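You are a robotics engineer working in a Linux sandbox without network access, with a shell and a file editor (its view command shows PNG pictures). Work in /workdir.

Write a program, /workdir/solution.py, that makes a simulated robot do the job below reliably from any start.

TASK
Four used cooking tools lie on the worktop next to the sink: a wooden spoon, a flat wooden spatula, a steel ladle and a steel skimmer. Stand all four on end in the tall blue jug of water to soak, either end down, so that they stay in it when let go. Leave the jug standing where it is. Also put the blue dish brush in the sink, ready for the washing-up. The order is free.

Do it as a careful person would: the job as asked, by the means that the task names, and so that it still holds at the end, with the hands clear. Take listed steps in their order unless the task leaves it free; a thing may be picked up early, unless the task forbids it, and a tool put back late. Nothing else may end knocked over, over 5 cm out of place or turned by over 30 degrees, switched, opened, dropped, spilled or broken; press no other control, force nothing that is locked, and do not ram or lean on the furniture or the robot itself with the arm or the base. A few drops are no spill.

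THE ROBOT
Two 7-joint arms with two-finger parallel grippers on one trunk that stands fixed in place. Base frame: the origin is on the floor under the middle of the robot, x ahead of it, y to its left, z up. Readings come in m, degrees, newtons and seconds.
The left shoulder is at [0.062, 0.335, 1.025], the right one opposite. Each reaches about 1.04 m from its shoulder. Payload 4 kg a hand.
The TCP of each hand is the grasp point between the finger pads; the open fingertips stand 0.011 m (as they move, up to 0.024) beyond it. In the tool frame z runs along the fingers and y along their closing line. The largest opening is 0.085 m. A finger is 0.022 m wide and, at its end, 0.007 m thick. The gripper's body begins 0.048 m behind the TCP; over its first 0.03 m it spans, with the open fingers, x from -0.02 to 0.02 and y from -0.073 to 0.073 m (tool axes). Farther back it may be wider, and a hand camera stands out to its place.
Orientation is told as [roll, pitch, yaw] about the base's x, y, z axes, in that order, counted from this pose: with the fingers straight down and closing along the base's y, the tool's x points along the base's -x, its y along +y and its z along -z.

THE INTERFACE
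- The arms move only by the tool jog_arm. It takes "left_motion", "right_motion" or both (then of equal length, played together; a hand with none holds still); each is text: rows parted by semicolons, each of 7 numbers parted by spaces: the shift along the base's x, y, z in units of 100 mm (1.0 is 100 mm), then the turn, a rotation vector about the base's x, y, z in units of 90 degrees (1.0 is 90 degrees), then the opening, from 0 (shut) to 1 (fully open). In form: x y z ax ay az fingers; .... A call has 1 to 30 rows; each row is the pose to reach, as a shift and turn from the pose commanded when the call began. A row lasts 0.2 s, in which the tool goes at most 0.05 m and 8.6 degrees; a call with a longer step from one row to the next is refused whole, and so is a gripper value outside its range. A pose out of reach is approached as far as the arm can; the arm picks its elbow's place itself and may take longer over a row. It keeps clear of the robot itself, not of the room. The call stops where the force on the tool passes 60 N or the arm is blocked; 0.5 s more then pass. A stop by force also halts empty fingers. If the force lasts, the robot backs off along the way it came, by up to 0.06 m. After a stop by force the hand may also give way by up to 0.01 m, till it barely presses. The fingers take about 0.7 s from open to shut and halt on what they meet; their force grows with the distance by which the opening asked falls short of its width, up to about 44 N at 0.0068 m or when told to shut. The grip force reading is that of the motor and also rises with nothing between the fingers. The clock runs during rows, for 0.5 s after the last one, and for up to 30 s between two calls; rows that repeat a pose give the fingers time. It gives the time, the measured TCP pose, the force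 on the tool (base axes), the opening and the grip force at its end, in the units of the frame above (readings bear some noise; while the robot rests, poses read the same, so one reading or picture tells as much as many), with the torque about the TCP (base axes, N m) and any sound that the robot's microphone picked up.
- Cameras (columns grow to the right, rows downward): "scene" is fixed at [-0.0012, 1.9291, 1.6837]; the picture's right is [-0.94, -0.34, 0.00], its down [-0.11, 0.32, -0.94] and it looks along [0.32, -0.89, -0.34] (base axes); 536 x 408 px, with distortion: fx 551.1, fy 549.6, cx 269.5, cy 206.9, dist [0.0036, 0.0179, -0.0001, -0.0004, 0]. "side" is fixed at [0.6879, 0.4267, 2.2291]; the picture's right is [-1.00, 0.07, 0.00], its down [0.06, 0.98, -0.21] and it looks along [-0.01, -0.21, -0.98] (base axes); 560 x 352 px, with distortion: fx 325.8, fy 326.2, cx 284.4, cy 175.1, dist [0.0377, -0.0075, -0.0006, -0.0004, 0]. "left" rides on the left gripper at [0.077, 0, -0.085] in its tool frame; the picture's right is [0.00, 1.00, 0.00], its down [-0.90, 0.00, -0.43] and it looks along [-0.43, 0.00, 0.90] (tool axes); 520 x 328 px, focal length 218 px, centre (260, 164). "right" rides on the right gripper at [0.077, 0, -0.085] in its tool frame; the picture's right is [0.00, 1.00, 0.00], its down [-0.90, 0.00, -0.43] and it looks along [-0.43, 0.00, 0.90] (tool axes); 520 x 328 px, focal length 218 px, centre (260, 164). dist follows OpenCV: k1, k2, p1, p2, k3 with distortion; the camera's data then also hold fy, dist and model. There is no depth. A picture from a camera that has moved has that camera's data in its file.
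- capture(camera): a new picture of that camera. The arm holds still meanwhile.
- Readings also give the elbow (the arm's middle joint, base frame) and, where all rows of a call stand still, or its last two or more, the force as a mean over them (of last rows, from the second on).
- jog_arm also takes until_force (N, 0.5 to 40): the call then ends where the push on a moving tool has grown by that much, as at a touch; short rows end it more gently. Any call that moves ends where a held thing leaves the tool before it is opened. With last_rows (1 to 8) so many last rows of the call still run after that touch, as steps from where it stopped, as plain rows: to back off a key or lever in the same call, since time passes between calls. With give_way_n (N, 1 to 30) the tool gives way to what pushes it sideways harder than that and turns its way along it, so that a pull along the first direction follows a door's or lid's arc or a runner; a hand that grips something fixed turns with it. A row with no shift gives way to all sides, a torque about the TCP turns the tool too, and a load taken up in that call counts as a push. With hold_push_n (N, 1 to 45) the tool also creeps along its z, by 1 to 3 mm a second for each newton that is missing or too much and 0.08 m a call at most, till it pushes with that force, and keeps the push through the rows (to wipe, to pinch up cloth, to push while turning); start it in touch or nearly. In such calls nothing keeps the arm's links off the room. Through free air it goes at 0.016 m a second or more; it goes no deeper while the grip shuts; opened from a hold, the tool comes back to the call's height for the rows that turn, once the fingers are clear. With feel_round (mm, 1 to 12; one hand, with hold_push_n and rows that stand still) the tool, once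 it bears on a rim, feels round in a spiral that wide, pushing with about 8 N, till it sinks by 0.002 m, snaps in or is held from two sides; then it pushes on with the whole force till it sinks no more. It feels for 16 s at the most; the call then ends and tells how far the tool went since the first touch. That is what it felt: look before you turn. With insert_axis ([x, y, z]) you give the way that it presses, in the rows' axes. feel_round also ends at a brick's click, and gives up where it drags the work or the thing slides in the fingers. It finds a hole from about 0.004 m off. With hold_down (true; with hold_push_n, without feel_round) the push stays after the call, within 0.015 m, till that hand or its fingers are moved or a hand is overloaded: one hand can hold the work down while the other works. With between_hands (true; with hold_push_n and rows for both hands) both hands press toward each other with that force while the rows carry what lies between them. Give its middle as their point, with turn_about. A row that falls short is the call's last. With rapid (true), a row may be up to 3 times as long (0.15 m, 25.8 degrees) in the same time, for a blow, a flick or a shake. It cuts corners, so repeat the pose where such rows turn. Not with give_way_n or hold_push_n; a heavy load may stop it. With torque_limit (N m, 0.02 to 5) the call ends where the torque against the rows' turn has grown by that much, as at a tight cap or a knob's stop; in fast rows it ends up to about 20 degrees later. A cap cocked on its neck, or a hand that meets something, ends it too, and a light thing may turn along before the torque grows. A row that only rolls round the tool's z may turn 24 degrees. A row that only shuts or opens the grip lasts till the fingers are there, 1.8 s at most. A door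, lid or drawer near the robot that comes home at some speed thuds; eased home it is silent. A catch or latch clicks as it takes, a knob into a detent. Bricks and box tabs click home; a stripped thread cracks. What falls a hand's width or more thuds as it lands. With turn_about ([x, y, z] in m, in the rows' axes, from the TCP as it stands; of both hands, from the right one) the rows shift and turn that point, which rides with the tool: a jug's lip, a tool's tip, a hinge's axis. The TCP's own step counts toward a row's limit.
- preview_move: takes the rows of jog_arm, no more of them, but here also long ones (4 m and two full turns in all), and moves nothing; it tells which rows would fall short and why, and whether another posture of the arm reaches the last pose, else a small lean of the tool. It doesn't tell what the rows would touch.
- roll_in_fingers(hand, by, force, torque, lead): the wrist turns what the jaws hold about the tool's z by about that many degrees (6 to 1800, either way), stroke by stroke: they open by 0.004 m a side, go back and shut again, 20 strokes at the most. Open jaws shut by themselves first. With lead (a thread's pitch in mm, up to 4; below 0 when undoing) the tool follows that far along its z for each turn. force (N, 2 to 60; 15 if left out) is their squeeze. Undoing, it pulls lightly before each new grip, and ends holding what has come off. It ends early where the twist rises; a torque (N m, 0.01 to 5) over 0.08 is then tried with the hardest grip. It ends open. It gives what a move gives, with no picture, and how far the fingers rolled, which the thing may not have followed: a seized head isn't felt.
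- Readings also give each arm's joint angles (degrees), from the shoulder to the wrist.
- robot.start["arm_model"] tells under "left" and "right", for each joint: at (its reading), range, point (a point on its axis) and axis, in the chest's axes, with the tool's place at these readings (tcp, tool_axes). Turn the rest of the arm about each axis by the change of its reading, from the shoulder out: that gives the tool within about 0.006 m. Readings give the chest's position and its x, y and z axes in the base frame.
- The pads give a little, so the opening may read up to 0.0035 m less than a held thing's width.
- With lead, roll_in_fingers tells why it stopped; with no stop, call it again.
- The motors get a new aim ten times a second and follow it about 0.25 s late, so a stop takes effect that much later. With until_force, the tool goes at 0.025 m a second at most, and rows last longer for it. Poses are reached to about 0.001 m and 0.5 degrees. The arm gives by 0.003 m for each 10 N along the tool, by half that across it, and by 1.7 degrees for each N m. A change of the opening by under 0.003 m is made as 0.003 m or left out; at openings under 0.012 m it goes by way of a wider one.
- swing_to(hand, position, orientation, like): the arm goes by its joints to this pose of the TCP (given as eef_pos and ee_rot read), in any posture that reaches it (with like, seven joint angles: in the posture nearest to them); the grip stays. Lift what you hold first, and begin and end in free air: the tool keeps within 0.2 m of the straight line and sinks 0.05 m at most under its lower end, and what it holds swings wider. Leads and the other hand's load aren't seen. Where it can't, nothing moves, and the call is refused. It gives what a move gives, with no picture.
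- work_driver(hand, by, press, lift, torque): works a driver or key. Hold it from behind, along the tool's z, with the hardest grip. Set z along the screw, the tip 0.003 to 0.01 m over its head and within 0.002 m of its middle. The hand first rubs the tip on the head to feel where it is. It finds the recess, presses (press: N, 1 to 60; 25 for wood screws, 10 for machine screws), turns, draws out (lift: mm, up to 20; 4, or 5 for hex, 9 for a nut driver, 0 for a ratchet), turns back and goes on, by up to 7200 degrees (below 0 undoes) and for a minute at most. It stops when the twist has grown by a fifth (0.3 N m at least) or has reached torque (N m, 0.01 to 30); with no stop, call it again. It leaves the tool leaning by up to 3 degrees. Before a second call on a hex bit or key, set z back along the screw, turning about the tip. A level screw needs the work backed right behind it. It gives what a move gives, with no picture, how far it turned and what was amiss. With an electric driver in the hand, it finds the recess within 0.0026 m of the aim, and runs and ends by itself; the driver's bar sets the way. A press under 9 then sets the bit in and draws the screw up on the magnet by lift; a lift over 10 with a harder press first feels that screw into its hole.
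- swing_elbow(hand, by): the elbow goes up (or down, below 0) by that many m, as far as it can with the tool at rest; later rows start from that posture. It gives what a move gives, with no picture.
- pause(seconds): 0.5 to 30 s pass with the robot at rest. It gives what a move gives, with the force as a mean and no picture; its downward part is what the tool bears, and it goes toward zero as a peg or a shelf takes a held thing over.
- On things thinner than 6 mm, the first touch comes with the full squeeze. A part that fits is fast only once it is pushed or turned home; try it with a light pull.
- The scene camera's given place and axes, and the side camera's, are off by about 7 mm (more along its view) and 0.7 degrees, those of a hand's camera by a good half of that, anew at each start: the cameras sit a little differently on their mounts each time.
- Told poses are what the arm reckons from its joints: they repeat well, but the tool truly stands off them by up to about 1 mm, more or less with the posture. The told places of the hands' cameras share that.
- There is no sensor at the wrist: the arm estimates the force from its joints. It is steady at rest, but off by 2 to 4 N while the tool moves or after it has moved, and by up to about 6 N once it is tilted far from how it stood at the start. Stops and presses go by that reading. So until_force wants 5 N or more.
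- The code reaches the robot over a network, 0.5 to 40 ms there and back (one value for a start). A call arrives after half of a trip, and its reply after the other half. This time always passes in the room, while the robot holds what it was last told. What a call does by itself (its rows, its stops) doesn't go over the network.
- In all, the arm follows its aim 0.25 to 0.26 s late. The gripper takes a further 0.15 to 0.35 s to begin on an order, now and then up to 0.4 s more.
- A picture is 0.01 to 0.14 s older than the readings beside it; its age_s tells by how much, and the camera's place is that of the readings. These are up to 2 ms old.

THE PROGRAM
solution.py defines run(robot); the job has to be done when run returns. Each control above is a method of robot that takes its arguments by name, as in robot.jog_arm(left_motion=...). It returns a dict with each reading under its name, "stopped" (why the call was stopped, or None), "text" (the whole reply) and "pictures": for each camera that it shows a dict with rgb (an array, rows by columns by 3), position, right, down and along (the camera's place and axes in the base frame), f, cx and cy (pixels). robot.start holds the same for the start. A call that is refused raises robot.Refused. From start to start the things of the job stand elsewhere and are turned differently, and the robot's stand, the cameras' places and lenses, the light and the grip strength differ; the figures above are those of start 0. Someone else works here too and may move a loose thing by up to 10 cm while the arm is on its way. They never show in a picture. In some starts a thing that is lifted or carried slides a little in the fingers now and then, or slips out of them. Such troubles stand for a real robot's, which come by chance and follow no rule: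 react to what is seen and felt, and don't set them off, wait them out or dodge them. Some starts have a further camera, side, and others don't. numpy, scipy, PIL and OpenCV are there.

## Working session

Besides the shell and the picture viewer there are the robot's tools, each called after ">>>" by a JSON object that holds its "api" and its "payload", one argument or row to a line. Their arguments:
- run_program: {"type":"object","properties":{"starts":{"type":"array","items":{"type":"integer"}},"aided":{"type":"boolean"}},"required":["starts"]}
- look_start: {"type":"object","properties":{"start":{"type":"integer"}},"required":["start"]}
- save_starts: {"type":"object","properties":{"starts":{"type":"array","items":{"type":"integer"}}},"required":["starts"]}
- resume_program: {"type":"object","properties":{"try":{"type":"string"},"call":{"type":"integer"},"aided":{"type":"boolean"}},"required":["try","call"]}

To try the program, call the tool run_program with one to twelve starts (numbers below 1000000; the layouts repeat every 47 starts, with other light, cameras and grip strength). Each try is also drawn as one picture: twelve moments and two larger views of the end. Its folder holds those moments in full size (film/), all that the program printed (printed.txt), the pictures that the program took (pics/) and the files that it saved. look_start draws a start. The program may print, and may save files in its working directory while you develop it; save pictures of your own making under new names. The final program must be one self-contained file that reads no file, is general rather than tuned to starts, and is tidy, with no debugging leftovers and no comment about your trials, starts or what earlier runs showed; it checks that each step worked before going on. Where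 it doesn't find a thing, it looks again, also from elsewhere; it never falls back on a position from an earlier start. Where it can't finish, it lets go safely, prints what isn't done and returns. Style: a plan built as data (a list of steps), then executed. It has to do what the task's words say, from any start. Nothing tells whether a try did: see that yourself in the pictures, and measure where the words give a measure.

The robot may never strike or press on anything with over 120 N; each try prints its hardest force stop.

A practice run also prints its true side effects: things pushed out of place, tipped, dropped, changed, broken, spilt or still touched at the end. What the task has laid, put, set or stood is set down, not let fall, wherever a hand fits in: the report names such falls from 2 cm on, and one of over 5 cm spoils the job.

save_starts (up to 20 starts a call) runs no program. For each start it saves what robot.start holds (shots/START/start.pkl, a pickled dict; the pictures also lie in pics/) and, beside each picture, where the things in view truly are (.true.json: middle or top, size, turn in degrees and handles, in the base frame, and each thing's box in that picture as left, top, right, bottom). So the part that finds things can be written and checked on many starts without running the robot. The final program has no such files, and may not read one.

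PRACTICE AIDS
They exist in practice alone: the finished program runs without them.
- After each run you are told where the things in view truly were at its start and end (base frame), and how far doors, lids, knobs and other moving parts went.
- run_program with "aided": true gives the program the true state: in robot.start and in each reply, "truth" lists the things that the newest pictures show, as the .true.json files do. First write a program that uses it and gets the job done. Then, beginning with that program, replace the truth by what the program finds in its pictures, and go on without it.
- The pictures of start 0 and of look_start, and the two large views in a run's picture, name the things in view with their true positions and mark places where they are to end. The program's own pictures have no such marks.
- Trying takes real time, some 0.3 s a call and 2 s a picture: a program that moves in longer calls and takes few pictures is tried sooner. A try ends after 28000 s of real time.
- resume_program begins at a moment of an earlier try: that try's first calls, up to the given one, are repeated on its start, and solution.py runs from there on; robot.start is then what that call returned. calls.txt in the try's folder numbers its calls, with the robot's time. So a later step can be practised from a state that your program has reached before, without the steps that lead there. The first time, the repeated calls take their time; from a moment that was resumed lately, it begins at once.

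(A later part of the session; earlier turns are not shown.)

View /workdir/runs/049_start41/film.png

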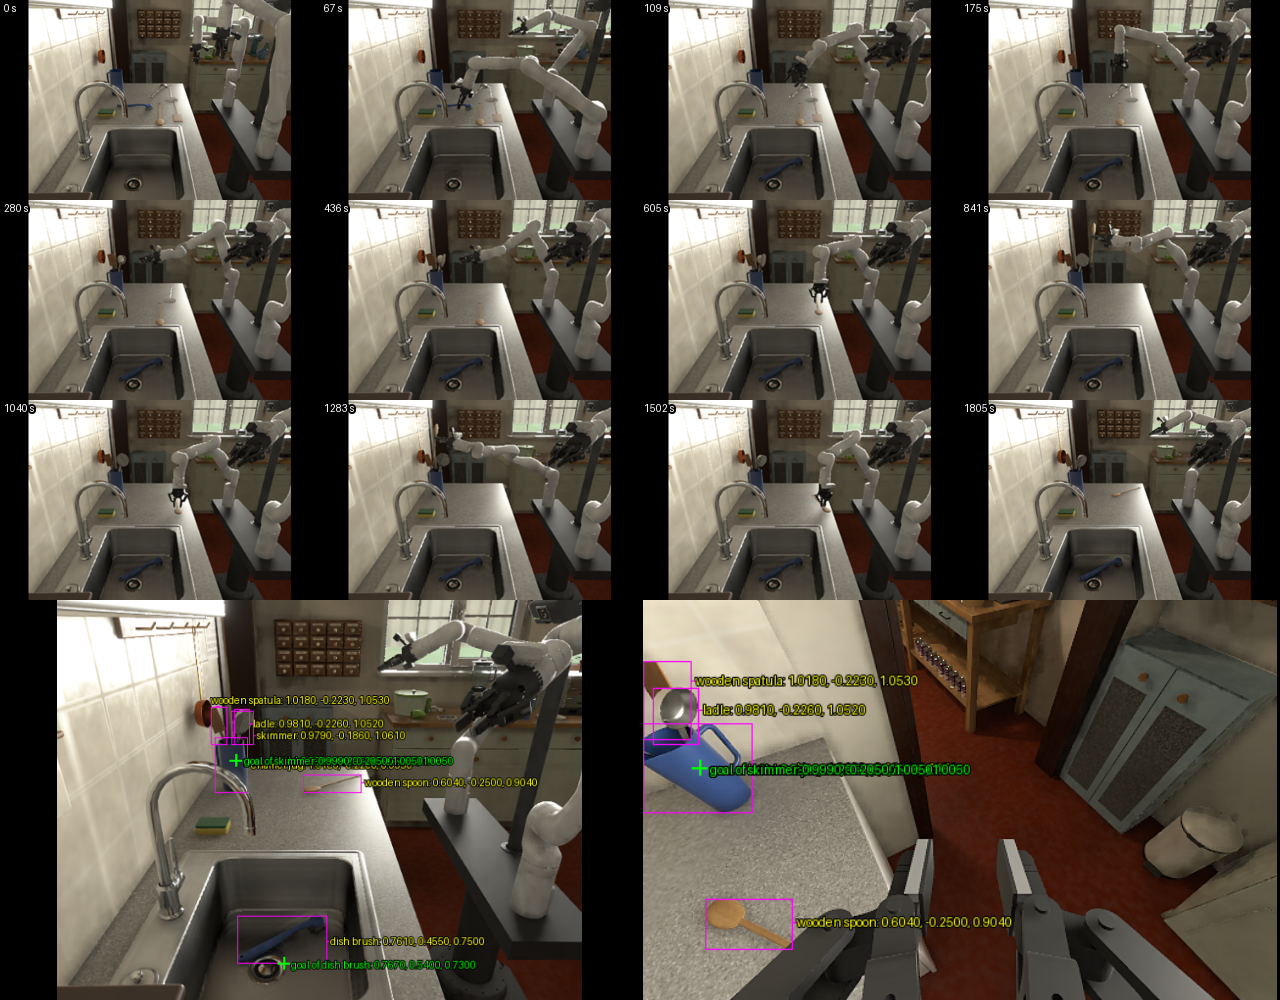

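```bash
cd /workdir; cat src/a_head.py src/b_shapes.py src/c_arm.py
```

```text
"""Stand four cooking tools in the blue jug and put the dish brush in the sink.

The hands' cameras find the sink, the jug and the things by fitting known outlines to their pictures. Each tool is
pinched by its handle, swung upright, lowered loop first until it is felt on the jug's floor, and leant on the rim.
Lengths are in metres, angles in degrees; a pose is a 4 by 4 matrix; a ball is a row of x, y, z and its radius.
"""
import contextlib
import copy
import itertools
from dataclasses import dataclass

import cv2
import numpy as np
from scipy import optimize
from scipy.spatial.transform import Rotation

EX, EY, UP = np.eye(3)
FINGERS_DOWN = np.diag([-1.0, 1.0, -1.0])


class Trouble(Exception):
    """A step could not be done as planned."""


class NoWay(Trouble):
    """As things lie now, there is no plan for a step."""


# ---------------------------------------------------------------- geometry

def unit(v):
    return v / np.linalg.norm(v, axis=-1, keepdims=True)


def heading(degrees):
    """Level unit vector(s) at this angle from the x axis."""
    a = np.radians(degrees)
    return np.stack([np.cos(a), np.sin(a), np.zeros_like(a)], -1)


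def bearing(v):
    return np.degrees(np.arctan2(v[1], v[0]))


def wrap(degrees):
    return (degrees + 180.0) % 360.0 - 180.0


def turn(axis, degrees):
    return Rotation.from_rotvec(np.multiply.outer(np.radians(degrees), axis)).as_matrix()


def facing(yaw, tilt):
    """The axes of a hand with its camera on top, tilted up from fingers down toward this bearing."""
    return turn(UP, yaw) @ turn(EY, -tilt) @ turn(UP, 180) @ FINGERS_DOWN


def frame(position, axes=np.eye(3)):
    pose = np.eye(4)
    pose[:3, :3], pose[:3, 3] = axes, position
    return pose


def shifted(pose, shift):
    return frame(pose[:3, 3] + shift, pose[:3, :3])


def carry(pose, points):
    """Points given in a frame (or in each of a stack of frames), told in its parent."""
    if np.ndim(points) == 1:
        return pose[..., :3, :3] @ points + pose[..., :3, 3]
    return points @ np.swapaxes(pose[..., :3, :3], -1, -2) + pose[..., None, :3, 3]


def difference(a, b):
    """Shift and rotation vector that lead from pose a to pose b."""
    return b[:3, 3] - a[:3, 3], Rotation.from_matrix(b[:3, :3] @ a[:3, :3].T).as_rotvec()


def between(a, b, step, step_degrees):
    """Evenly spaced poses after a, up to b."""
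    shift, spin = difference(a, b)
    n = int(max(1, np.ceil(np.linalg.norm(shift) / step), np.ceil(np.degrees(np.linalg.norm(spin)) / step_degrees)))
    return [frame(a[:3, 3] + shift * k / n, Rotation.from_rotvec(spin * k / n).as_matrix() @ a[:3, :3])
            for k in range(1, n + 1)]


def beads(a, b, radius, spacing=None):
    """Balls that fill the rod from a to b."""
    n = int(np.ceil(np.linalg.norm(np.subtract(b, a)) / (spacing or 1.2 * radius))) + 1
    return np.c_[np.linspace(a, b, n), np.full(n, radius)]


def carry_balls(pose, balls):
    return np.c_[carry(pose, balls[:, :3]), balls[:, 3]]


def pieces(points, length):
    """A line through the points, cut into pieces of about this length, with four points on each."""
    run = np.append(0, np.cumsum(np.linalg.norm(np.diff(points, axis=0), axis=1)))
    n = 4 * max(1, round(run[-1] / length))
    stations = (np.arange(n) + 0.5) / n * run[-1]
    return np.stack([np.interp(stations, run, v) for v in np.transpose(points)], -1).reshape(-1, 4, 3)


def arc(centre, x_radius, y_radius, first, last):
    return centre + heading(np.linspace(first, last, 40)) * [x_radius, y_radius, 0]


def silhouette(points, eye):
    """The closed line round a convex body's points, counterclockwise as seen from the eye."""
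    sight = unit(eye - points.mean(0))
    across = unit(np.cross(sight, EX))
    flat = (points - eye) @ np.c_[np.cross(across, sight), across] / ((eye - points) @ sight)[:, None]
    hull = cv2.convexHull(1000 * flat.astype(np.float32), returnPoints=False).ravel()
    return points[np.append(hull, hull[0])]


# ---------------------------------------------------------------- shapes of the things and of the room

WORKTOP = 0.9
SINK_FLOOR = 0.73
RIGHTING = {138: 100, 102: 45}    # the brush's roll on its back and on its side, and how far to turn it back to
JUG_FLOOR, JUG_RIM, JUG_INNER, JUG_OUTER = 0.009, 0.19, 0.043, 0.048
LOOP, LOOP_WIDTH = 0.032, 0.024
BOWL = ((1.0, -0.013), (0.77, 0.005), (0.4, 0.012))    # rings of the ladle's bowl: share of its width, height


@dataclass(frozen=True)
class Utensil:
    """A flat tool. Its frame lies at the end of its hanging loop, x toward its head, z across its flat."""
    name: str
    material: str
    length: float
    neck: float
    handle_width: float
    head_width: float
    head_thickness: float
    head: str

    @property
    def rest(self):
        """Height of its middle plane when it lies on a table."""
        return self.head_thickness / 2

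    def spine(self, s):
        return np.array([s, 0.0, 0.0])

    def half_width(self, s):
        """Half of the head's width at s."""
        t = (2 * s - self.length - self.neck) / (self.length - self.neck)
        return self.head_width / 2 * (np.abs(t) <= 1 if self.head == "blade" else np.sqrt(np.clip(1 - t * t, 0, 1)))

    @property
    def balls(self):
        r = max(0.006, 0.8 * self.rest)
        parts = [beads([0.004, 0, 0], [self.neck, 0, 0], 0.005, 0.009),
                 beads([0.016, -0.008, 0], [0.016, 0.008, 0], 0.004, 0.02)]
        for s in np.linspace(self.neck + r, self.length - r, 6):
            y = max(self.half_width(s) - r, 0)
            parts.append(beads([s, -y, 0], [s, y, 0], r, 0.016))
        return np.vstack(parts)

    def outline(self, eye):
        """Pieces of its outline, which run counterclockwise as seen from the eye."""
        w, h, start, end = self.handle_width / 2, self.head_width / 2, self.neck, self.length
        lines = [[[LOOP, -w, 0], [start, -w, 0]], [[start, w, 0], [LOOP, w, 0]],
                 arc(LOOP / 2 * EX, LOOP / 2, LOOP_WIDTH / 2, 40, 320)]
        if self.head == "blade":
            corners = [[start, -w, 0], [start, -h, 0], [end, -h, 0], [end, h, 0], [start, h, 0], [start, w, 0]]
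            lines += zip(corners, corners[1:])
        if self.head == "ribbed":
            lines += [[[s, -0.01, 0], [s, 0.01, 0]] for s in np.arange(start + 0.03, end - 0.03, 0.005)]
        if self.material == "grey":
            lines += [[[start + 0.007, -w, 0], [start + 0.007, w, 0]], [[LOOP, w, 0], [LOOP, -w, 0]]] * 2
        rings = [arc([(start + end) / 2, 0, z], share * (end - start) / 2, share * h, -166, 166)
                 for share, z in (BOWL if self.head == "bowl" else [(1.0, 0.0)])]
        if self.head == "bowl":
            lines.append(rings[1])
        if eye[2] < 0:
            lines = [line[::-1] for line in lines]
        if self.head != "blade":
            lines.append(silhouette(np.vstack(rings), eye))
        return np.vstack([pieces(line, 0.02) for line in lines])


@dataclass(frozen=True)
class Brush:
    """The dish brush. Its frame lies on the table under its tail, x toward its head."""
    name: str
    length: float = 0.25
    handle_width: float = 0.022
    rest: float = 0.0
    material: str = "blue"
    STATIONS = (0.005, 0.02, 0.06, 0.105, 0.125, 0.165, 0.195, 0.225)
    HEIGHTS = (0.007, 0.008, 0.013, 0.018, 0.022, 0.030, 0.032, 0.028)
    HALF_WIDTHS = (0.007, 0.012, 0.0135, 0.011, 0.010, 0.009, 0.009, 0.010)
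    BALANCE = 0.16    # the station at which it hangs level

    def spine(self, s):
        return np.array([s, 0 * s, np.interp(s, self.STATIONS, self.HEIGHTS)]).T

    def heel(self, degrees):
        """How its frame moves as it rolls over on the table."""
        tail, head = self.balls[[0, -1], :3]
        return frame(tail, turn(unit(head - tail), degrees)) @ frame(-tail)

    @property
    def balls(self):
        s = np.linspace(0.01, 0.2, 14)
        handle = np.c_[self.spine(s), np.interp(s, self.STATIONS, self.HALF_WIDTHS)]
        return np.vstack([handle, [0.225, 0, 0.022, 0.025]])

    def outline(self, eye):
        s = np.linspace(0.012, 0.2, 30)
        across = np.outer(np.interp(s, self.STATIONS, self.HALF_WIDTHS), EY)
        lines = [self.spine(s) - across, arc([0.224, 0, 0.027], 0.02, 0.02, -140, 140), (self.spine(s) + across)[::-1],
                 arc(self.spine(0.011), 0.011, 0.011, 90, 270)]
        return np.vstack([pieces(line, 0.02) for line in lines])


@dataclass(frozen=True)
class Capsized:
    """The brush on its side or back, in the frame that it would have on its bristles."""
    heel: float
    material = "blue"

    def outline(self, eye):
        s, rolled = np.linspace(0.012, 0.24, 39), BRUSH.heel(self.heel)
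        spine, sideways = carry(rolled, BRUSH.spine(s)), unit(np.cross(eye - 0.02 * UP, EX))
        _, broad, thin = sideways @ rolled[:3, :3]
        across = np.outer(np.hypot(broad * np.interp(s, BRUSH.STATIONS, BRUSH.HALF_WIDTHS), 0.006 * thin), sideways)
        right, left = (s < 0.2) | (self.heel > 0), (s < 0.2) | (self.heel < 0)    # bristles hide one side of the head
        lines = [(spine - across)[right], (spine + across)[left][::-1], arc(spine[0], 0.01, 0.007, 90, 270)]
        return np.vstack([pieces(line, 0.02) for line in lines])


class Jug:
    """Its frame lies on the table under its axis, x toward its handle."""
    material = "blue"
    HANDLE = np.array([[0.05, 0, 0.165], [0.085, 0, 0.165], [0.095, 0, 0.155],
                       [0.095, 0, 0.065], [0.085, 0, 0.055], [0.05, 0, 0.05]])

    def outline(self, eye):
        toward = bearing(eye)
        half = np.degrees(np.arccos(JUG_OUTER / max(np.hypot(*eye[:2]), 0.05)))
        foot = arc(0.003 * UP, JUG_OUTER - 0.003, JUG_OUTER - 0.003, toward - half, toward + half)
        rim = arc(JUG_RIM * UP, JUG_OUTER, JUG_OUTER, toward + half, toward + 360 - half)
        return np.vstack([pieces(line, 0.02) for line in (foot, [foot[-1], rim[0]], rim, [rim[-1], foot[0]])])


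class Kitchen:
    """Its frame lies on the floor under the middle of the sink, x toward the wall."""
    material = "grey"
    PAN = np.array([0.32, -0.72, 1.185])

    def outline(self, eye):
        """The worktop's edges and the sink's. Those that fix the place along the wall count twice."""
        corners = [(FRONT_EDGE, 0.5), (FRONT_EDGE, END_EDGE), (WALL, END_EDGE), (WALL, 0.5)]
        lines = [*zip(corners, corners[1:]), corners[1:3]]
        for x, y in ((0.186, 0.228), (-0.186, -0.228)):
            lines += [[(x, -0.8 * y), (x, 0.8 * y)], [(0.8 * x, y), (-0.8 * x, y)]] * 2
        return np.vstack([pieces(np.c_[line, [WORKTOP] * 2], 0.07) for line in lines])


SPATULA = Utensil("wooden spatula", "wood", 0.320, 0.232, 0.012, 0.056, 0.004, "blade")
SPOON = Utensil("wooden spoon", "wood", 0.310, 0.230, 0.012, 0.050, 0.010, "oval")
LADLE = Utensil("ladle", "grey", 0.318, 0.242, 0.012, 0.076, 0.026, "bowl")
SKIMMER = Utensil("skimmer", "grey", 0.338, 0.242, 0.012, 0.096, 0.004, "ribbed")
BRUSH, JUG, KITCHEN = Brush("dish brush"), Jug(), Kitchen()

FRONT_EDGE, WALL, END_EDGE = -0.31, 0.353, -1.005
SINK_HALF = (0.173, 0.218)
FURNITURE = np.array([                                # boxes in the kitchen's frame, the sink unit first
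    [[FRONT_EDGE, END_EDGE, 0], [WALL, -SINK_HALF[1], WORKTOP]],
    [[FRONT_EDGE, SINK_HALF[1], 0], [WALL, 2, WORKTOP]],
    [[FRONT_EDGE, -0.3, 0], [-SINK_HALF[0], 0.3, WORKTOP + 0.003]],
    [[SINK_HALF[0], -0.3, 0], [WALL, 0.3, WORKTOP + 0.003]],
    [[FRONT_EDGE, -0.3, 0], [WALL, 0.3, SINK_FLOOR]],
    [[WALL, -2, 0], [1, 2, 3]],
    [[0.02, -0.025, 1.11], [0.27, 0.025, 1.28]],      # tap spout
    [[0.19, -0.11, 0.9], [0.29, 0.05, 1.15]],         # tap body and lever
    [[0.285, -0.765, 1.155], [WALL, -0.675, 1.25]],   # pan that hangs on the wall
    [[0.315, -0.735, 1.25], [WALL, -0.705, 1.45]],    # its handle
    [[0.28, -0.96, 1.44], [WALL, -0.25, 1.55]],       # hook rail
    [[0.15, -1.05, 1.6], [WALL, 0.3, 2.0]],           # shelf
    [[0.0, 0.25, 1.4], [WALL, 2, 2.2]],               # wall cupboard
    [[-0.25, 0.33, 0.9], [WALL, 2, 1.3]],             # things beyond the sink
])
# Boxes in the base frame: what the arms keep out of until the sink is found, and the robot's own trunk.
UNEXPLORED = np.array([[[0.2, -2, 0], [2, 2, 1.08]], [[0.7, -2, 0], [2, 2, 3]],
                       [[-2, 0.9, 0], [2, 2, 3]], [[-2, -2, 0], [2, -0.9, 3]]])
TRUNK = np.array([[[-0.12, -0.43, 0.0], [0.15, 0.43, 0.76]], [[-0.14, -0.05, 0.7], [0.02, 0.05, 1.7]],
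                  [[-0.14, -0.1, 1.45], [0.1, 0.1, 1.75]]])
JUG_FITTINGS = np.vstack([beads(a, b, 0.009) for a, b in zip(JUG.HANDLE, JUG.HANDLE[1:])] + [[-0.055, 0, 0.183, 0.007]])
JUG_BALLS = np.vstack([beads([0, 0, 0.02], [0, 0, 0.17], 0.052, 0.02), JUG_FITTINGS])


# ---------------------------------------------------------------- the arms

CAMERA_PLACE = np.array([0.077, 0.0, -0.085])
CAMERA_AXES = np.array([[0.0, -0.902, -0.431], [1.0, 0.0, 0.0], [0.0, -0.431, 0.902]])


def fingertip_reach(opening):
    """How far the fingertips stand beyond the TCP."""
    return 0.0245 - 0.057 * (1 - np.sqrt(1 - ((opening / 2 - 0.005) / 0.057) ** 2))


def euler_zyz(m, sign):
    return (np.arctan2(sign * m[..., 1, 2], sign * m[..., 0, 2]),
            sign * np.arccos(np.clip(m[..., 2, 2], -1, 1)),
            np.arctan2(sign * m[..., 2, 1], -sign * m[..., 2, 0]))


class Arm:
    """One arm: its kinematics, its newest readings and its plain motions."""

    UPPER, FORE, HAND = 0.4208, 0.3143, 0.3095
    STRETCH = 0.729
    SWIVELS = np.radians(np.arange(-80.0, 81.0, 10.0)) + 1e-3

    def __init__(self, robot, side):
        self.robot, self.side = robot, side
        model = robot.start["arm_model"][side]
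        chest = frame(robot.start["chest position"], np.transpose(robot.start["chest axes"]))
        self.model_joints = np.array(model["at"])
        self.limits = np.array(model["range"])
        self.joint_points = carry(chest, np.array(model["point"]))
        self.joint_axes = unit(np.array(model["axis"]) @ chest[:3, :3].T)
        self.model_tcp = chest @ frame(model["tcp"], np.transpose(model["tool_axes"]))
        self.shoulder = np.append(self.joint_points[0, :2], self.joint_points[1, 2])
        mirror = np.sign(self.joint_axes[0, 2])
        self.signs = np.array([mirror, 1, -mirror, 1, -mirror, 1, -mirror])
        self.opening = 0.085
        self.mount = np.eye(4)     # how the hand's camera is off its told place
        self.read(robot.start)

    def read(self, reply):
        angles = Rotation.from_euler("xyz", reply[self.side + "_ee_rot"], degrees=True)
        self.pose = frame(reply[self.side + "_eef_pos"], angles.as_matrix() @ FINGERS_DOWN)
        self.joints = np.array(reply[self.side + "_joint angles"])
        self.width = reply[self.side + "_gripper_width"]
        return reply["stopped"]

    def forward(self, joints):
        """Elbow places and TCP poses for rows of joint angles."""
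        pose = np.tile(np.eye(4), (len(joints), 1, 1))
        for i, (point, axis) in enumerate(zip(self.joint_points, self.joint_axes)):
            if i == 3:
                elbow = carry(pose, point)
            step = np.tile(np.eye(4), (len(joints), 1, 1))
            step[:, :3, :3] = turn(axis, joints[:, i] - self.model_joints[i])
            step[:, :3, 3] = point - step[:, :3, :3] @ point
            pose = pose @ step
        return elbow, pose @ self.model_tcp

    def extension(self, pose):
        """Distance from the shoulder to the wrist at this TCP pose."""
        return np.linalg.norm(pose[..., :3, 3] - self.HAND * pose[..., :3, 2] - self.shoulder, axis=-1)

    def postures(self, pose):
        """Joint angles that reach a pose with the elbow up, the easiest first, and their strain."""
        if not 0.27 < self.extension(pose) < self.STRETCH:
            return np.zeros((0, 7)), np.zeros(0)
        reach = pose[:3, 3] - self.HAND * pose[:3, 2] - self.shoulder
        d, along = np.linalg.norm(reach), unit(reach)
        rise = unit(UP - along * along[2])
        run = (d * d + self.UPPER ** 2 - self.FORE ** 2) / (2 * d)
        elbow = run * along + np.sqrt(self.UPPER ** 2 - run ** 2) * (
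            np.outer(np.cos(self.SWIVELS), rise) + np.outer(np.sin(self.SWIVELS), np.cross(along, rise)))
        upper, fore = unit(elbow), unit(reach - elbow)
        hinge = unit(np.cross(upper, fore))
        at_shoulder = np.stack([np.cross(hinge, upper), hinge, upper], -1)
        at_wrist = np.stack([np.cross(hinge, fore), hinge, fore], 1) @ pose[:3, :3] @ np.diag([-1.0, -1.0, 1.0])
        bend = np.arccos(np.sum(upper * fore, -1))
        joints = np.degrees(np.vstack([np.stack([*euler_zyz(at_shoulder, a), bend, *euler_zyz(at_wrist, b)], -1)
                                       for a in (1, -1) for b in (1, -1)])) * self.signs
        room = np.minimum(joints - self.limits[:, 0], self.limits[:, 1] - joints)
        strain = (np.tile(self.SWIVELS, 4) ** 2 + ((joints[:, [0, 2, 4]] / 120) ** 2).sum(1)
                  + (np.clip(1 - np.c_[room, np.abs(joints[:, 5])] / 25, 0, None) ** 2).sum(1))
        order = [i for i in np.argsort(strain) if room[i].min() > 4]
        return joints[order], strain[order]

    def stages(self, start, goal):
        """Postures that cut a straight joint move into swings that are short and do not sag."""
        for n in range(1, 8):
            heights = self.forward(np.linspace(start, goal, 6 * n + 1))[1][:, 2, 3]
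            sag = max(min(heights[k], heights[k + 6]) - heights[k:k + 7].min() for k in range(0, 6 * n, 6))
            if np.abs(goal - start).max() / n < 100 and sag < 0.03:
                break
        return list(np.linspace(start, goal, n + 1)[1:])

    def rows(self, poses):
        return "; ".join(" ".join("%.4f" % v for v in (*shift * 10, *spin / (np.pi / 2), self.opening / 0.085))
                         for shift, spin in (difference(self.pose, pose) for pose in poses))

    def glide(self, waypoints, step=0.025, step_degrees=5.0, **options):
        """Go through the waypoints in straight lines; gives the reason for a stop, or None."""
        poses = []
        for waypoint in waypoints:
            poses += between(poses[-1] if poses else self.pose, waypoint, step, step_degrees)
        for first in range(0, len(poses), 30):
            batch = poses[first:first + 30]
            if first and np.linalg.norm(batch[0][:3, 3] - self.pose[:3, 3]) > step + 0.015:
                return "fell short"
            stopped = self.read(self.robot.jog_arm(**{self.side + "_motion": self.rows(batch)}, **options))
            if stopped:
                return stopped
        return None

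    def can_glide(self, waypoints):
        """Whether the arm can go through the waypoints from its present posture."""
        reply = self.robot.preview_move(**{self.side + "_motion": self.rows(waypoints)})
        return "every row is in reach" in reply["text"]

    def set_fingers(self, opening):
        self.opening = opening
        self.read(self.robot.jog_arm(**{self.side + "_motion": self.rows([self.pose] * 3)}))

    def swing(self, pose, joints):
        m = pose[:3, :3] @ FINGERS_DOWN
        yaw = np.degrees(np.arctan2(m[1, 0], m[0, 0]))
        m = turn(UP, -yaw) @ m
        angles = [np.degrees(np.arctan2(-m[1, 2], m[1, 1])), np.degrees(np.arctan2(-m[2, 0], m[0, 0])), yaw]
        return self.read(self.robot.swing_to(hand=self.side, position=pose[:3, 3].tolist(),
                                             orientation=[float(a) for a in angles], like=joints.tolist()))
```

```bash
cd /workdir; cat src/d_world.py; sed -n 1,200p src/e_plan.py
```

```text
# ---------------------------------------------------------------- what is where, and what is in the way

NOTHING = np.zeros((0, 4))


def finger_balls(opening):
    tip = fingertip_reach(opening)
    return np.array([[x, side * (opening / 2 + 0.004), tip - back, 0.005]
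                     for side in (1, -1) for x in (0.006, -0.006) for back in (0.005, 0.017, 0.029)])


def hand_balls(opening):
    tip = fingertip_reach(opening)
    links = [[0, side * y, z, r] for side in (1, -1)
             for y, z, r in ((opening / 2 + 0.011, tip - 0.05, 0.016), (0.022 + 0.42 * opening, -0.047, 0.019),
                             (0.042 + 0.13 * opening, -0.072, 0.02), (0, -0.06, 0.021))]
    cameras = [[0.082, 0.01, -0.103, 0.02], [0.082, -0.01, -0.103, 0.02], [0.055, 0, -0.12, 0.015],
               [0.055, 0.025, -0.16, 0.026], [0.055, -0.025, -0.16, 0.026]]
    return np.vstack([links, cameras, [0, 0, -0.095, 0.034], beads([0, 0, -0.13], [0, 0, -0.31], 0.046)])


def link_balls(arm, elbows, poses):
    """Balls round the upper arm and the forearm, for each of a stack of postures."""
    wrists = poses[:, :3, 3] - arm.HAND * poses[:, :3, 2]
    t = np.linspace(0, 1, 6)[None, :, None]
    centres = np.concatenate([arm.shoulder + (0.3 + 0.7 * t) * (elbows - arm.shoulder)[:, None],
                              elbows[:, None] + t * (wrists - elbows)[:, None]], 1)
    return np.concatenate([centres, np.full((*centres.shape[:2], 1), 0.06)], -1)


def ride(poses, balls):
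    """Balls that ride on each of a stack of poses."""
    radii = np.broadcast_to(balls[:, 3:], (len(poses), len(balls), 1))
    return np.concatenate([carry(poses, balls[:, :3]), radii], -1)


def levelled(thing, pose):
    """The pose of a thing that lies squarely on the worktop, at the place and bearing of this pose."""
    return frame([*pose[:2, 3], WORKTOP + thing.rest], turn(UP, bearing(pose[:3, 0])))


def heeling(pose):
    """How far a lying thing is rolled over, and to which side."""
    roll = np.degrees(np.arctan2(pose[2, 1], pose[2, 2]))
    return min([0, *RIGHTING], key=lambda heel: abs(heel - abs(roll))) * int(np.sign(roll))


def gap_to_boxes(points, radii, boxes):
    out = np.maximum(boxes[:, 0] - points[..., None, :], points[..., None, :] - boxes[:, 1])
    distance = np.linalg.norm(np.maximum(out, 0), axis=-1) + np.minimum(out.max(-1), 0)
    return (distance.min(-1) - radii).min(-1)


def gap_to_balls(balls, others):
    if not len(others):
        return np.full(len(balls), 1.0)
    points = balls[..., :3]
    square = (points ** 2).sum(-1)[..., None] + (others[:, :3] ** 2).sum(-1) - 2 * points @ others[:, :3].T
    return (np.sqrt(np.maximum(square, 0)) - others[:, 3] - balls[..., 3:]).min((-1, -2))


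class World:
    """The places of the room and its things. Gaps are told for stacks of balls, one value for each stack row."""

    def __init__(self):
        self.kitchen = None
        self.jug = None
        self.lying = {}
        self.soaking = {}
        self.clutter = NOTHING

    @contextlib.contextmanager
    def lacking(self, thing):
        """For a while, the world as it will be once this thing is picked up."""
        pose = self.lying.pop(thing)
        try:
            yield
        finally:
            self.lying[thing] = pose

    def spot(self, x, y, z=WORKTOP):
        return carry(self.kitchen, np.array([x, y, z]))

    def local(self, points):
        return carry(np.linalg.inv(self.kitchen), points)

    def furniture_gap(self, balls):
        if self.kitchen is None:
            return gap_to_boxes(balls[..., :3], balls[..., 3], UNEXPLORED)
        return gap_to_boxes(self.local(balls[..., :3]), balls[..., 3], FURNITURE)

    def jug_gap(self, balls):
        if self.jug is None:
            return np.full(len(balls), 1.0)
        offset = balls[..., :3] - self.jug[:3, 3]
        section = np.stack([np.hypot(offset[..., 0], offset[..., 1]), offset[..., 2]], -1)
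        wall = gap_to_boxes(section, balls[..., 3], np.array([[[JUG_INNER, 0], [JUG_OUTER, JUG_RIM]]]))
        return np.minimum(wall, gap_to_balls(balls, carry_balls(self.jug, JUG_FITTINGS)))

    def balls_of(self, places, but=None):
        return np.vstack([NOTHING] + [carry_balls(pose, thing.balls) for thing, pose in places.items() if thing != but])

    def cover(self, but):
        """Balls that fill the jug and all the things but one."""
        jug = NOTHING if self.jug is None else carry_balls(self.jug, JUG_BALLS)
        return np.vstack([jug, self.balls_of(self.lying, but), self.balls_of(self.soaking, but)])

    def soaking_gap(self, balls):
        return gap_to_balls(balls, self.balls_of(self.soaking))

    def lying_gap(self, balls, but=None):
        return gap_to_balls(balls, np.vstack([self.clutter, self.balls_of(self.lying, but)]))

    def loose_gap(self, balls, but=None):
        return np.minimum.reduce([self.jug_gap(balls), self.soaking_gap(balls), self.lying_gap(balls, but)])

    def gap(self, balls, but=None):
        return np.minimum(self.furniture_gap(balls), self.loose_gap(balls, but))

    def is_pinned(self, tool):
        """Whether the loop of another tool lies on this one's head."""
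        loops = [carry(np.linalg.inv(self.lying[tool]) @ pose, LOOP / 2 * EX)
                 for other, pose in self.lying.items() if other not in (tool, BRUSH)]
        return tool is not BRUSH and any(abs(y) < tool.half_width(s) for s, y, _ in loops)

    def over_worktop(self, points, margin):
        """Whether points lie over the bare worktop beside the sink, by this margin."""
        x, y = np.moveaxis(self.local(points), -1, 0)[:2]
        return (x > FRONT_EDGE + margin) & (x < WALL - margin) & (y > END_EDGE + margin) & (y < -0.27 - margin)


# ---------------------------------------------------------------- planning

LIFT = 0.045    # how high a thing is lifted straight off the worktop


@dataclass
class Grasp:
    arm: Arm
    thing: object
    pose: np.ndarray      # the TCP as the fingers shut
    hold: np.ndarray      # the thing in the hand's frame
    opening: float
    floor_gap: float      # the lowest fingertip corner over the worktop
    way: tuple            # station, flip, pitch, roll, skew
    cost: float
    onward: tuple = ()    # TCP poses that are to follow the lift


def make_grasp(arm, thing, place, way):
    """The grasp at a station along the handle, with the hand pitched along it, rolled about it and skewed across it."""
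    station, flip, pitch, roll, skew = way
    line = unit(place[:3, 0] * [1, 1, 0])
    x = turn(UP, skew) @ line * flip
    axes = np.c_[x, np.cross(x, UP), -UP] @ turn(EX, roll) @ turn(EY, pitch)
    contact = carry(place, thing.spine(station))
    width = thing.handle_width
    slack = 0.012 if heeling(place) else 0.026 if thing is BRUSH else 0.02
    opening = min(0.085, (width + 0.022 * abs(np.sin(np.radians(skew)))) / np.cos(np.radians(skew)) + slack)
    shut = fingertip_reach(width)
    droop = max(0.011 * abs(axes[2, 0]) + (w / 2 + 0.007) * abs(axes[2, 1]) + (shut - fingertip_reach(w)) * axes[2, 2]
                for w in np.linspace(width, opening, 4))
    room = contact[2] - WORKTOP - droop
    bite = min(0.022 if thing is BRUSH else 0.008, (room - 0.0008) / -axes[2, 2])
    pose = frame(contact + axes[:, 2] * (bite - shut), axes)
    aligned = frame(contact) @ frame([0, 0, 0], turn(UP, skew)) @ frame(-contact) @ place
    if thing is BRUSH:
        cost = ((station - BRUSH.BALANCE) / 0.05) ** 2 + (pitch / 35) ** 2 + (roll / 20) ** 2 + (skew / 15) ** 2
        cost += 4 * (1 - bite / 0.022) ** 2 + 200 * (bite < 0.002)
    else:
        play = np.clip((contact[2] - WORKTOP - 0.001) / 0.003, 0.3, 2.5)
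        cost = abs(station - thing.neck + 0.017) / 0.05
        cost += (pitch / 8 / max(play, 0.7)) ** 2 + (roll / 4 / play) ** 2 + (skew / 12) ** 2
    cost += 0.2 * (flip < 0)
    return Grasp(arm, thing, pose, np.linalg.inv(pose) @ aligned, opening, room + bite * axes[2, 2], way, cost)


def back_off(pose, distance):
    return shifted(pose, -distance * pose[:3, 2])


def lifted(arm, pose, height):
    """A pose higher up: first along the pads, and drawn toward the shoulder as far as the arm's length demands.

    A hand on its side keeps lower than its pads point, so as not to scoop up what lies on them."""
    inward, closing = unit((arm.shoulder - pose[:3, 3]) * [1, 1, 0]), pose[:3, 1]
    slant = -closing[2] * closing * [1, 1, 0] / (1 - closing[2] ** 2 if abs(closing[2]) < 0.75 else 0.18)
    for pull in np.arange(0.0, 0.2, 0.005):
        result = shifted(pose, height * UP + min(height, 0.025) * slant + pull * inward)
        if arm.extension(result) < min(arm.STRETCH - 0.003, max(arm.extension(pose), 0.715)):
            break
    return result


def upright(hold, yaw):
    """The axes of a held tool that stands on its loop while the fingers point along this bearing."""
    back = heading(yaw) * np.sign(hold[2, 2])
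    return np.c_[UP, np.cross(back, UP), back]


class Planner:
    """Chooses grasps, places and ways that the arms reach and that keep clear of the room."""

    def __init__(self, world, arms):
        self.world, self.arms = world, arms
        self.random = np.random.default_rng(0)

    def postures(self, arm, poses):
        """Joint angles for each of the poses that lead on smoothly from where the arm stands, or None."""
        stages, cost, last = [], np.zeros(1), arm.joints[None]
        for pose in poses:
            options, strain = arm.postures(pose)
            if not len(options):
                return None
            steps = np.abs(last[:, None] - options)
            total = cost[:, None] + ((steps / (70 if stages else 130)) ** 2).sum(-1)
            if stages:
                total += 1e3 * (steps.max(-1) > 80)
            stages.append((options, total.argmin(0)))
            cost, last = total.min(0) + strain / np.sqrt(len(poses)), options
        for pick in [i for i in np.argsort(cost) if cost[i] < 1e3][:6]:
            chain = []
            for options, before in stages[::-1]:
                chain.insert(0, options[pick])
                pick = before[pick]
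            if self.world.gap(link_balls(arm, *arm.forward(np.array(chain)))).min() > 0.03:
                return np.array(chain)
        return None

    def reaches(self, arm, poses):
        return self.postures(arm, poses) is not None

    def hand_gap(self, poses, opening, but=None):
        """The least gap of the hand; its fingertips may come down to the furniture."""
        poses = np.array(poses)
        return min(self.world.gap(ride(poses, hand_balls(opening)), but).min(),
                   self.world.loose_gap(ride(poses, finger_balls(opening)), but).min() + 0.004)

    def grasp_is_free(self, grasp):
        arm, pose = grasp.arm, grasp.pose
        if arm.extension(pose) > arm.STRETCH - 0.005:
            return False
        poses = [lifted(arm, pose, 0.05), lifted(arm, pose, 0.025), pose]
        if self.hand_gap(poses, grasp.opening, grasp.thing) < 0.006:
            return False
        own = carry_balls(pose @ grasp.hold, grasp.thing.balls)
        if gap_to_balls(ride(pose[None], hand_balls(grasp.opening)), own)[0] < 0.003:
            return False
        if grasp.way[4] and not self.may_swivel(grasp):
            return False
        return self.reaches(arm, poses)

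    def may_swivel(self, grasp):
        """Whether the thing has room to turn into line as the fingers shut on it askew."""
        sweep = between(self.world.lying[grasp.thing], grasp.pose @ grasp.hold, 1.0, 8.0)
        balls = ride(np.array([shifted(pose, 0.02 * UP) for pose in sweep]), grasp.thing.balls)
        return self.world.gap(balls, grasp.thing).min() > 0.003

    def nearest_arm(self, point):
        return min(self.arms, key=lambda arm: np.linalg.norm(arm.shoulder - point))

    def finishers(self, thing):
        """The arms that may take a thing to its goal."""
        return self.arms if thing is BRUSH else [self.nearest_arm(self.world.jug[:3, 3])]

    def grasps(self, arms, thing, place, ways, limit):
        """The free grasps among the ways, the soundest first."""
        options = [make_grasp(arm, thing, place, way) for way in ways for arm in arms]
        options = [g for g in options if g.cost < limit and g.arm.extension(g.pose) < g.arm.STRETCH]
        for grasp in options:
            grasp.cost += 30 * max(0.0, grasp.arm.extension(grasp.pose) - 0.7)
        return (g for g in sorted(options, key=lambda g: g.cost) if self.grasp_is_free(g))

    # -- ways through the air

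    def robot_gap(self, arm, balls):
        """Gaps from the trunk and from the other arm."""
        other = next(a for a in self.arms if a is not arm)
        limbs = np.vstack([link_balls(other, *other.forward(other.joints[None]))[0],
                           carry_balls(other.pose, hand_balls(other.width)),
                           beads(other.shoulder, other.shoulder - 0.28 * UP, 0.06)])
        return np.minimum(gap_to_boxes(balls[..., :3], balls[..., 3], TRUNK), gap_to_balls(balls, limbs))

    def body_gap(self, arm, joints, load):
        """Gaps of the arm, its hand and its load from everything, for rows of joint angles."""
        elbows, poses = arm.forward(joints)
        riders = ride(poses, np.vstack([hand_balls(arm.width), finger_balls(arm.width)[::3], load]))
        balls = np.concatenate([riders, link_balls(arm, elbows, poses)], 1)
        column = beads(arm.shoulder + 0.05 * UP, arm.shoulder - 0.28 * UP, 0.06)
        return np.minimum.reduce([self.world.gap(balls), self.robot_gap(arm, balls), gap_to_balls(riders, column)])

    def is_clear(self, arm, corners, load):
        """Whether straight joint moves between these postures keep clear of everything, and carry a load steadily."""
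        path = np.vstack([np.linspace(a, b, int(np.abs(b - a).max() / 4) + 2) for a, b in zip(corners, corners[1:])])
        ends = path[[0, -1]]
        if len(load):
            poses = arm.forward(path)[1]
            up = poses[:, 2, :3]
            sway = np.linalg.norm(up[:, None] - up[[0, -1]], axis=-1).sum(1) - np.linalg.norm(up[-1] - up[0])
            if sway.max() > 0.45 or not self.over_furniture(poses[:, :3, 3]):
                return False
        from_ends = np.abs(path[:, None] - ends).max(-1)
        near_ends = (self.body_gap(arm, ends, load) - 0.004 + 0.0005 * from_ends).min(1)
        wanted = np.minimum(0.02 if len(load) else 0.035, near_ends)
        return all((self.body_gap(arm, path[k::4], load) > wanted[k::4]).all() for k in range(min(4, len(path))))

    def route(self, arm, goal, load):
        """Postures between which straight joint moves lead clear of everything to the goal, or None."""
        start = arm.joints
        if self.is_clear(arm, [start, goal], load):
            return [goal]
        spreads = np.repeat([0.1, 0.2, 0.4, 0.6, 1.0], 50)
        for spread, detour in itertools.product(spreads, (self.shifted_vias, self.bent_vias)):
            vias = detour(arm, goal, np.sort(self.random.uniform(0, 1, self.random.integers(1, 4))), spread)
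            if self.is_clear(arm, [start, *vias, goal], load):
                return [*vias, goal]
        return None

    def bent_vias(self, arm, goal, shares, spread):
        """Postures at these shares of the way to the goal, with the joints bent aside at random."""
        bend = 40 * spread * (self.random.normal(size=7) * [0.6, 0.6, 0.4, 0.8, 0.5, 1, 0.5] - np.eye(7)[1])
        vias = arm.joints + np.outer(shares, goal - arm.joints) + bend
        return np.clip(vias, arm.limits[:, 0] + 12, arm.limits[:, 1] - 5)

    def shifted_vias(self, arm, goal, shares, spread):
        """Postures at these shares of the way to the goal, with the hand kept steady and drawn up and in at random."""
        vias = arm.joints + np.outer(shares, goal - arm.joints)
        ups = arm.forward(np.array([arm.joints, goal]))[1][:, 2, :3]
        pull, rise, aside = 0.12 * spread * (self.random.normal(size=3) + [1.5, 0.7, 0])
        for via, pose, share in zip(vias, arm.forward(vias)[1], shares):
```

```bash
cd /workdir; sed -n 200,441p src/e_plan.py
```

```text
        for via, pose, share in zip(vias, arm.forward(vias)[1], shares):
            inward = unit((arm.shoulder - pose[:3, 3]) * [1, 1, 0])
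            steadying = Rotation.from_rotvec(np.cross(ups[0] + share * (ups[1] - ups[0]), pose[2, :3])).as_matrix()
            place = pose[:3, 3] + pull * inward + rise * UP + aside * np.cross(UP, inward)
            options, _ = arm.postures(frame(place, pose[:3, :3] @ steadying))
            via[:] = min(options, key=lambda option: np.linalg.norm(option - via), default=via)
        return vias

    def is_roomy(self, arm, poses, load):
        """Whether straight moves through these TCP poses keep the shut hand and its load clear of everything."""
        path = np.array([poses[0]] + [p for a, b in zip(poses, poses[1:]) for p in between(a, b, 0.02, 6.0)])
        balls = ride(path, np.vstack([hand_balls(0.012), load]))
        gaps = self.world.gap(balls)
        return gaps.min() > min(0.02, gaps[0] - 0.003) and arm.extension(path).min() > 0.3

    def over_furniture(self, points):
        """Whether a load on this path stays over the worktop or the sink, as far as its ends do."""
        x, y = self.world.local(points).T[:2]
        inside = np.minimum(x - FRONT_EDGE, y - END_EDGE)
        return inside.min() > min(0.05, inside[0] - 0.02, inside[-1] - 0.02)

    def vantage(self, arm, target, distance, axes):
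        """A pose near these axes from which the empty hand's camera sees the target, or None."""
        sideways = unit(np.cross(target - arm.shoulder, UP))
        sight = unit(CAMERA_AXES @ [0.0, -0.15, 1.0])
        for tilt, farther in itertools.product((0, 10, -10, 20, 30, 40, 50), (0.0, 0.05, 0.1)):
            leaning = turn(sideways, tilt) @ axes
            pose = frame(target - leaning @ (CAMERA_PLACE + (distance + farther) * sight), leaning)
            joints = self.postures(arm, [pose])
            if joints is not None and self.body_gap(arm, joints, NOTHING)[0] > 0.03:
                return pose
        return None

    # -- into the jug

    def raising(self, arm, tool, start, hold):
        """TCP poses that swing a lifted tool upright over the worktop, with the jug in the camera's view; or None."""
        world, load, jug = self.world, carry_balls(hold, tool.balls), self.world.jug[:3, 3]
        options = []
        xs, ys = np.arange(-0.18, 0.13, 0.04), np.arange(-0.88, -0.35, 0.04)
        for x, y, askew in itertools.product(xs, ys, range(-40, 41, 10)):
            spot = world.spot(x, y, WORKTOP + 0.04)
            yaw = bearing(spot - arm.shoulder) + askew
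            pose = frame(spot, upright(hold, yaw)) @ np.linalg.inv(hold)
            aside = abs(wrap(bearing(jug - carry(pose, CAMERA_PLACE)) - yaw))
            distance = np.linalg.norm((jug - spot)[:2])
            if distance > 0.17 and 0.33 < arm.extension(pose) < 0.7:
                swing = wrap(yaw - bearing((start @ hold)[:3, 0]))
                cost = 4 * np.linalg.norm((spot - start[:3, 3])[:2]) + (askew / 60) ** 2 + (swing / 150) ** 2
                cost += 2 * abs(distance - 0.27) + min(((aside - 36) / 7) ** 2, 3) + 8 * max(0.0, -0.1 - x, -0.8 - y)
                options.append((cost, swing, pose))
        for _, swing, stand in sorted(options, key=lambda option: option[0])[:60:2]:
            tilting = difference(start, frame(stand[:3, 3], turn(UP, -swing) @ stand[:3, :3]))[1]
            for clearance in (0.04, 0.07):
                poses = [start]
                for share in np.linspace(0, 1, 7)[1:]:
                    axes = turn(UP, share * swing) @ Rotation.from_rotvec(share * tilting).as_matrix() @ start[:3, :3]
                    pose = frame(start[:3, 3] + share * (stand - start)[:3, 3], axes)
                    poses.append(shifted(pose, (WORKTOP + clearance - carry(pose, load[:, :3])[:, 2].min()) * UP))
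                if self.is_roomy(arm, poses, load) and self.reaches(arm, poses[::2]):
                    return poses[1:]
        return None

    def insertion(self, arm, tool, hold, blocked=(), quick=False):
        """TCP poses that bring a tool to the jug, lower it in loop first and lean it on the rim; or None."""
        floor = self.world.jug[:3, 3] + JUG_FLOOR * UP
        away = bearing(floor - arm.shoulder)
        taken = [bearing(pose[:3, 0]) for pose in self.world.soaking.values()] + 2 * list(blocked)
        from_hand = np.linalg.inv(hold)
        options = []
        sides, approaches = range(-120, 121, 20), range(-45, 46, 15)
        for side, approach, lean, tip_in in itertools.product(sides, approaches, (21, 17, 12, 7), (0, 7, 14)):
            if abs(side - approach) > 95:
                continue
            toward, forward = heading(away + side), np.cross(heading(away), UP)
            tilts = [turn(forward, tip_in), turn(forward, tip_in), turn(forward, tip_in / 3),
                     turn(np.cross(UP, toward), 3), turn(np.cross(UP, toward), lean)]
            entry = floor - 0.008 * toward + (JUG_RIM + 0.015) * UP
            tips = [entry - 0.12 * heading(away) + 0.01 * UP, entry, floor - 0.02 * toward + 0.09 * UP,
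                    floor - 0.028 * toward, floor - 0.028 * toward]
            axes = upright(hold, away + approach)
            poses = np.array([frame(tip, tilt @ axes) @ from_hand for tip, tilt in zip(tips, tilts)])
            stretch = arm.extension(poses).max()
            if stretch < arm.STRETCH - 0.004:
                crowding = sum(max(0.0, 1 - abs(wrap(away + side - other)) / 45) for other in taken)
                head = np.append(floor + 0.07 * toward + 0.265 * UP, tool.head_width / 2)
                crowding += 2 * np.clip(1 - self.world.furniture_gap(head[None]) / 0.03, 0, 2)
                cost = ((abs(side) - 20) / 60) ** 2 + (approach / 60) ** 2 + ((side - approach) / 90) ** 2
                cost += 3 * crowding + ((21 - lean) / 8) ** 2 + tip_in / 20 + 20 * max(0.0, stretch - 0.71)
                options.append((cost, poses))
        best, least = None, np.inf
        for cost, poses in sorted(options, key=lambda option: option[0]):
            if cost >= least or (quick and best is not None):
                break
            cost += self.insertion_risk(tool, hold, poses)
            if cost < least and self.reaches(arm, poses):
                best, least = poses, cost
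        return best

    def way_up(self, arm, goal, load):
        """TCP poses for straight moves that take an upright tool up and round to the goal, or None."""
        shift, spin = difference(arm.pose, goal)
        inward = unit((arm.shoulder - goal[:3, 3]) * [1, 1, 0])
        for share, pull in itertools.product((0.5, 0.2), (0.0, 0.04, 0.08)):
            via = frame(arm.pose[:3, 3] + shift * [share, share, 0.6] + pull * inward,
                        Rotation.from_rotvec(share * spin).as_matrix() @ arm.pose[:3, :3])
            if self.is_roomy(arm, [arm.pose, via, goal], load):
                return [via, goal]
        return None

    def insertion_risk(self, thing, hold, poses):
        """A cost for passing near the jug, the wall and the tools that already stand in it."""
        world = self.world
        path = np.array([poses[0]] + [p for a, b in zip(poses, poses[1:]) for p in between(a, b, 0.025, 7.0)])
        hand = ride(np.array([*path, back_off(poses[-1], 0.04)]), np.vstack([hand_balls(0.03), finger_balls(0.02)]))
        tool = ride(path @ hold, thing.balls)
        firm = min(world.jug_gap(hand).min() - 0.003, world.jug_gap(tool).min() + 0.003,
                   world.furniture_gap(hand).min() - 0.01, world.furniture_gap(tool[:, 8:]).min() - 0.006)
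        if firm < 0:
            return np.inf
        nearness = [max(0.0, 1 - firm / 0.008), max(0.0, 1 - world.soaking_gap(hand).min() / 0.015),
                    max(0.0, 1 - world.soaking_gap(tool[:-2]).min() / 0.008),
                    max(0.0, -world.soaking_gap(tool[-2:]).min() / 0.008)]
        return np.dot([1.0, 2.0, 1.0, 0.5], np.square(nearness))

    # -- into the sink, or onto the worktop

    def sink_placement(self, arm, hold):
        """TCP poses over the sink and on its floor that lay the brush down; None if there are none."""
        options = []
        xs, ys = np.linspace(-0.1, 0.1, 7), np.linspace(-0.13, 0.13, 7)
        for x, y, yaw, tilt in itertools.product(xs, ys, range(0, 360, 15), (0, 7, -7)):
            ends = np.abs([x, y]) + np.abs(heading(float(yaw))[:2]) * BRUSH.length / 2
            spare = (np.array(SINK_HALF) - 0.045 - ends).min()
            if spare > 0:
                rise = abs(np.sin(np.radians(tilt))) * BRUSH.length / 2
                middle = self.world.kitchen @ frame([x, y, SINK_FLOOR + rise], turn(UP, yaw) @ turn(EY, tilt))
                pose = middle @ frame([-BRUSH.length / 2, 0, 0]) @ np.linalg.inv(hold)
                if arm.extension(pose) < arm.STRETCH - 0.005:
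                    askew = wrap(bearing(pose[:3, 0] + pose[:3, 2] * [1, 1, 0]) - bearing(pose[:3, 3] - arm.shoulder))
                    cost = abs(tilt) / 5 + (askew / 120) ** 2 + 2 * y - 10 * min(spare, 0.03)
                    options.append((cost + 30 * max(0.0, arm.extension(pose) - 0.7), pose))
        for _, pose in sorted(options, key=lambda option: option[0]):
            if self.hand_gap([pose], 0.05) < 0.012:
                continue
            poses = [lifted(arm, pose, height) for height in (0.22, 0.15, 0.08, 0.03)] + [pose]
            brush_gap = self.world.gap(ride(np.array(poses[:-1]) @ hold, BRUSH.balls)).min()
            if min(self.hand_gap(poses[:-1], 0.05), brush_gap) > 0.02 and self.reaches(arm, poses):
                return np.array(poses)
        return None

    def way_on(self, grasp):
        """The first poses after the lift, if the thing can be taken to its goal from this grasp; else None."""
        arm, thing, hold = grasp.arm, grasp.thing, grasp.hold
        if thing is BRUSH:
            return None if self.sink_placement(arm, hold) is None else ()
        if self.insertion(arm, thing, hold, quick=True) is None:
            return None
        with self.world.lacking(thing):
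            return self.raising(arm, thing, lifted(arm, grasp.pose, LIFT), hold)

    def final_move(self, thing, place, limit):
        """The soundest grasp from which the thing can go straight to its goal, or None."""
        if thing is BRUSH:
            stations = BRUSH.BALANCE + np.array([0, -0.015, 0.01])
            ways = itertools.product(stations, (1, -1), range(0, 51, 10), range(-24, 25, 8), (0, 15, -15))
        else:
            ways = itertools.product([thing.neck - 0.017], [1], range(-15, 16, 5), range(-12, 13, 4), [0])
        failures = []
        for grasp in self.grasps(self.finishers(thing), thing, place, ways, limit):
            kind = (grasp.arm, *grasp.way[1:3])
            if failures.count(kind) < (2 if thing is BRUSH else 1):
                grasp.onward = self.way_on(grasp)
                if grasp.onward is not None:
                    return grasp
                failures.append(kind)
        return None

    def relay_grasps(self, thing):
        """A few free grasps for each arm at each station along the handle, the soundest first."""
        if thing is BRUSH:
            stations, rolls = (0.05, 0.08, 0.11, 0.14, BRUSH.BALANCE), range(-48, 49, 8)
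        else:
            stations, rolls = (0.055, 0.1, 0.15, 0.19, thing.neck - 0.017), range(-24, 25, 8)
        found = []
        for arm, station in itertools.product(self.arms, stations):
            ways = itertools.product([station], (1, -1), range(0, 56, 5), rolls, range(-60, 61, 15))
            found += itertools.islice(self.grasps([arm], thing, self.world.lying[thing], ways, 120), 3)
        return sorted(found, key=lambda grasp: grasp.cost)

    def relay_place(self, grasp, rolled):
        """A pose in which this grasp can lay the thing down, rolled like this, handily for the final move; or None."""
        world, thing, arm = self.world, grasp.thing, grasp.arm
        held = levelled(thing, grasp.pose @ grasp.hold)
        middle = carry(held, thing.spine(thing.length / 2)) * [1, 1, 0]
        options = []
        xs, ys = np.arange(-0.22, 0.2, 0.04), np.arange(-0.9, -0.3, 0.04)
        for x, y, yaw in itertools.product(xs, ys, range(-120, 121, 20)):
            spot = world.spot(x, y, 0)
            place = frame(spot, turn(UP, yaw)) @ frame(-middle) @ held
            pose = place @ rolled @ np.linalg.inv(grasp.hold)
            neck = carry(place, thing.spine(BRUSH.BALANCE if thing is BRUSH else thing.neck))
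            distance = min(np.linalg.norm((neck - a.shoulder)[:2]) for a in self.finishers(thing))
            in_reach = arm.extension(pose) < arm.STRETCH - 0.01
            if in_reach and world.over_worktop(carry(place, thing.balls[:, :3]), 0.035).all():
                cost = np.linalg.norm(spot - middle) + abs(yaw) / 300 + 4 * max(0.0, distance - 0.64)
                options.append((cost, pose, place))
        tried = 0
        for _, pose, place in sorted(options, key=lambda option: option[0]):
            balls = carry_balls(place, thing.balls)[None]
            poses = [lifted(arm, pose, height) for height in (0.05, 0.025)] + [pose]
            grasp.onward = [*between(lifted(arm, grasp.pose, LIFT), poses[0], 0.25, 45.0), pose]
            if (world.lying_gap(balls, thing)[0] > 0.025 and world.jug_gap(balls)[0] > 0.05
                    and self.hand_gap(poses, grasp.opening, thing) > 0.006
                    and self.reaches(arm, [grasp.pose, *grasp.onward])):
                if self.final_move(thing, place, 1.5) is not None:
                    return place @ rolled
                tried += 1
                if tried > 12:
                    break
        return None

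    def relay(self, thing, rolled):
        """A grasp and a place for laying the thing down again, or None."""
        moves = ((grasp, self.relay_place(grasp, rolled)) for grasp in self.relay_grasps(thing))
        return next((move for move in moves if move[1] is not None), None)

    def next_move(self, thing, righting):
        """A grasp, and the place at which to lay the thing down again if it cannot yet go to its goal.

        With righting, a capsized brush is first turned part of the way back, to roll on toward its bristles."""
        place = self.world.lying[thing]
        heel, move = heeling(place), None
        if righting and heel:
            on_edge = shifted(BRUSH.heel(np.sign(heel) * RIGHTING[abs(heel)]), 0.005 * UP)
            move = self.relay(thing, on_edge) or self.relay(thing, BRUSH.heel(heel))
        if move is None:
            grasp = self.final_move(thing, place, 9.0 if heel else 5.0 if thing is BRUSH else 1.5)
            move = self.relay(thing, BRUSH.heel(heel)) if grasp is None else (grasp, None)
        if move is None:
            raise NoWay("there is no way to take the %s" % thing.name)
        return move
```

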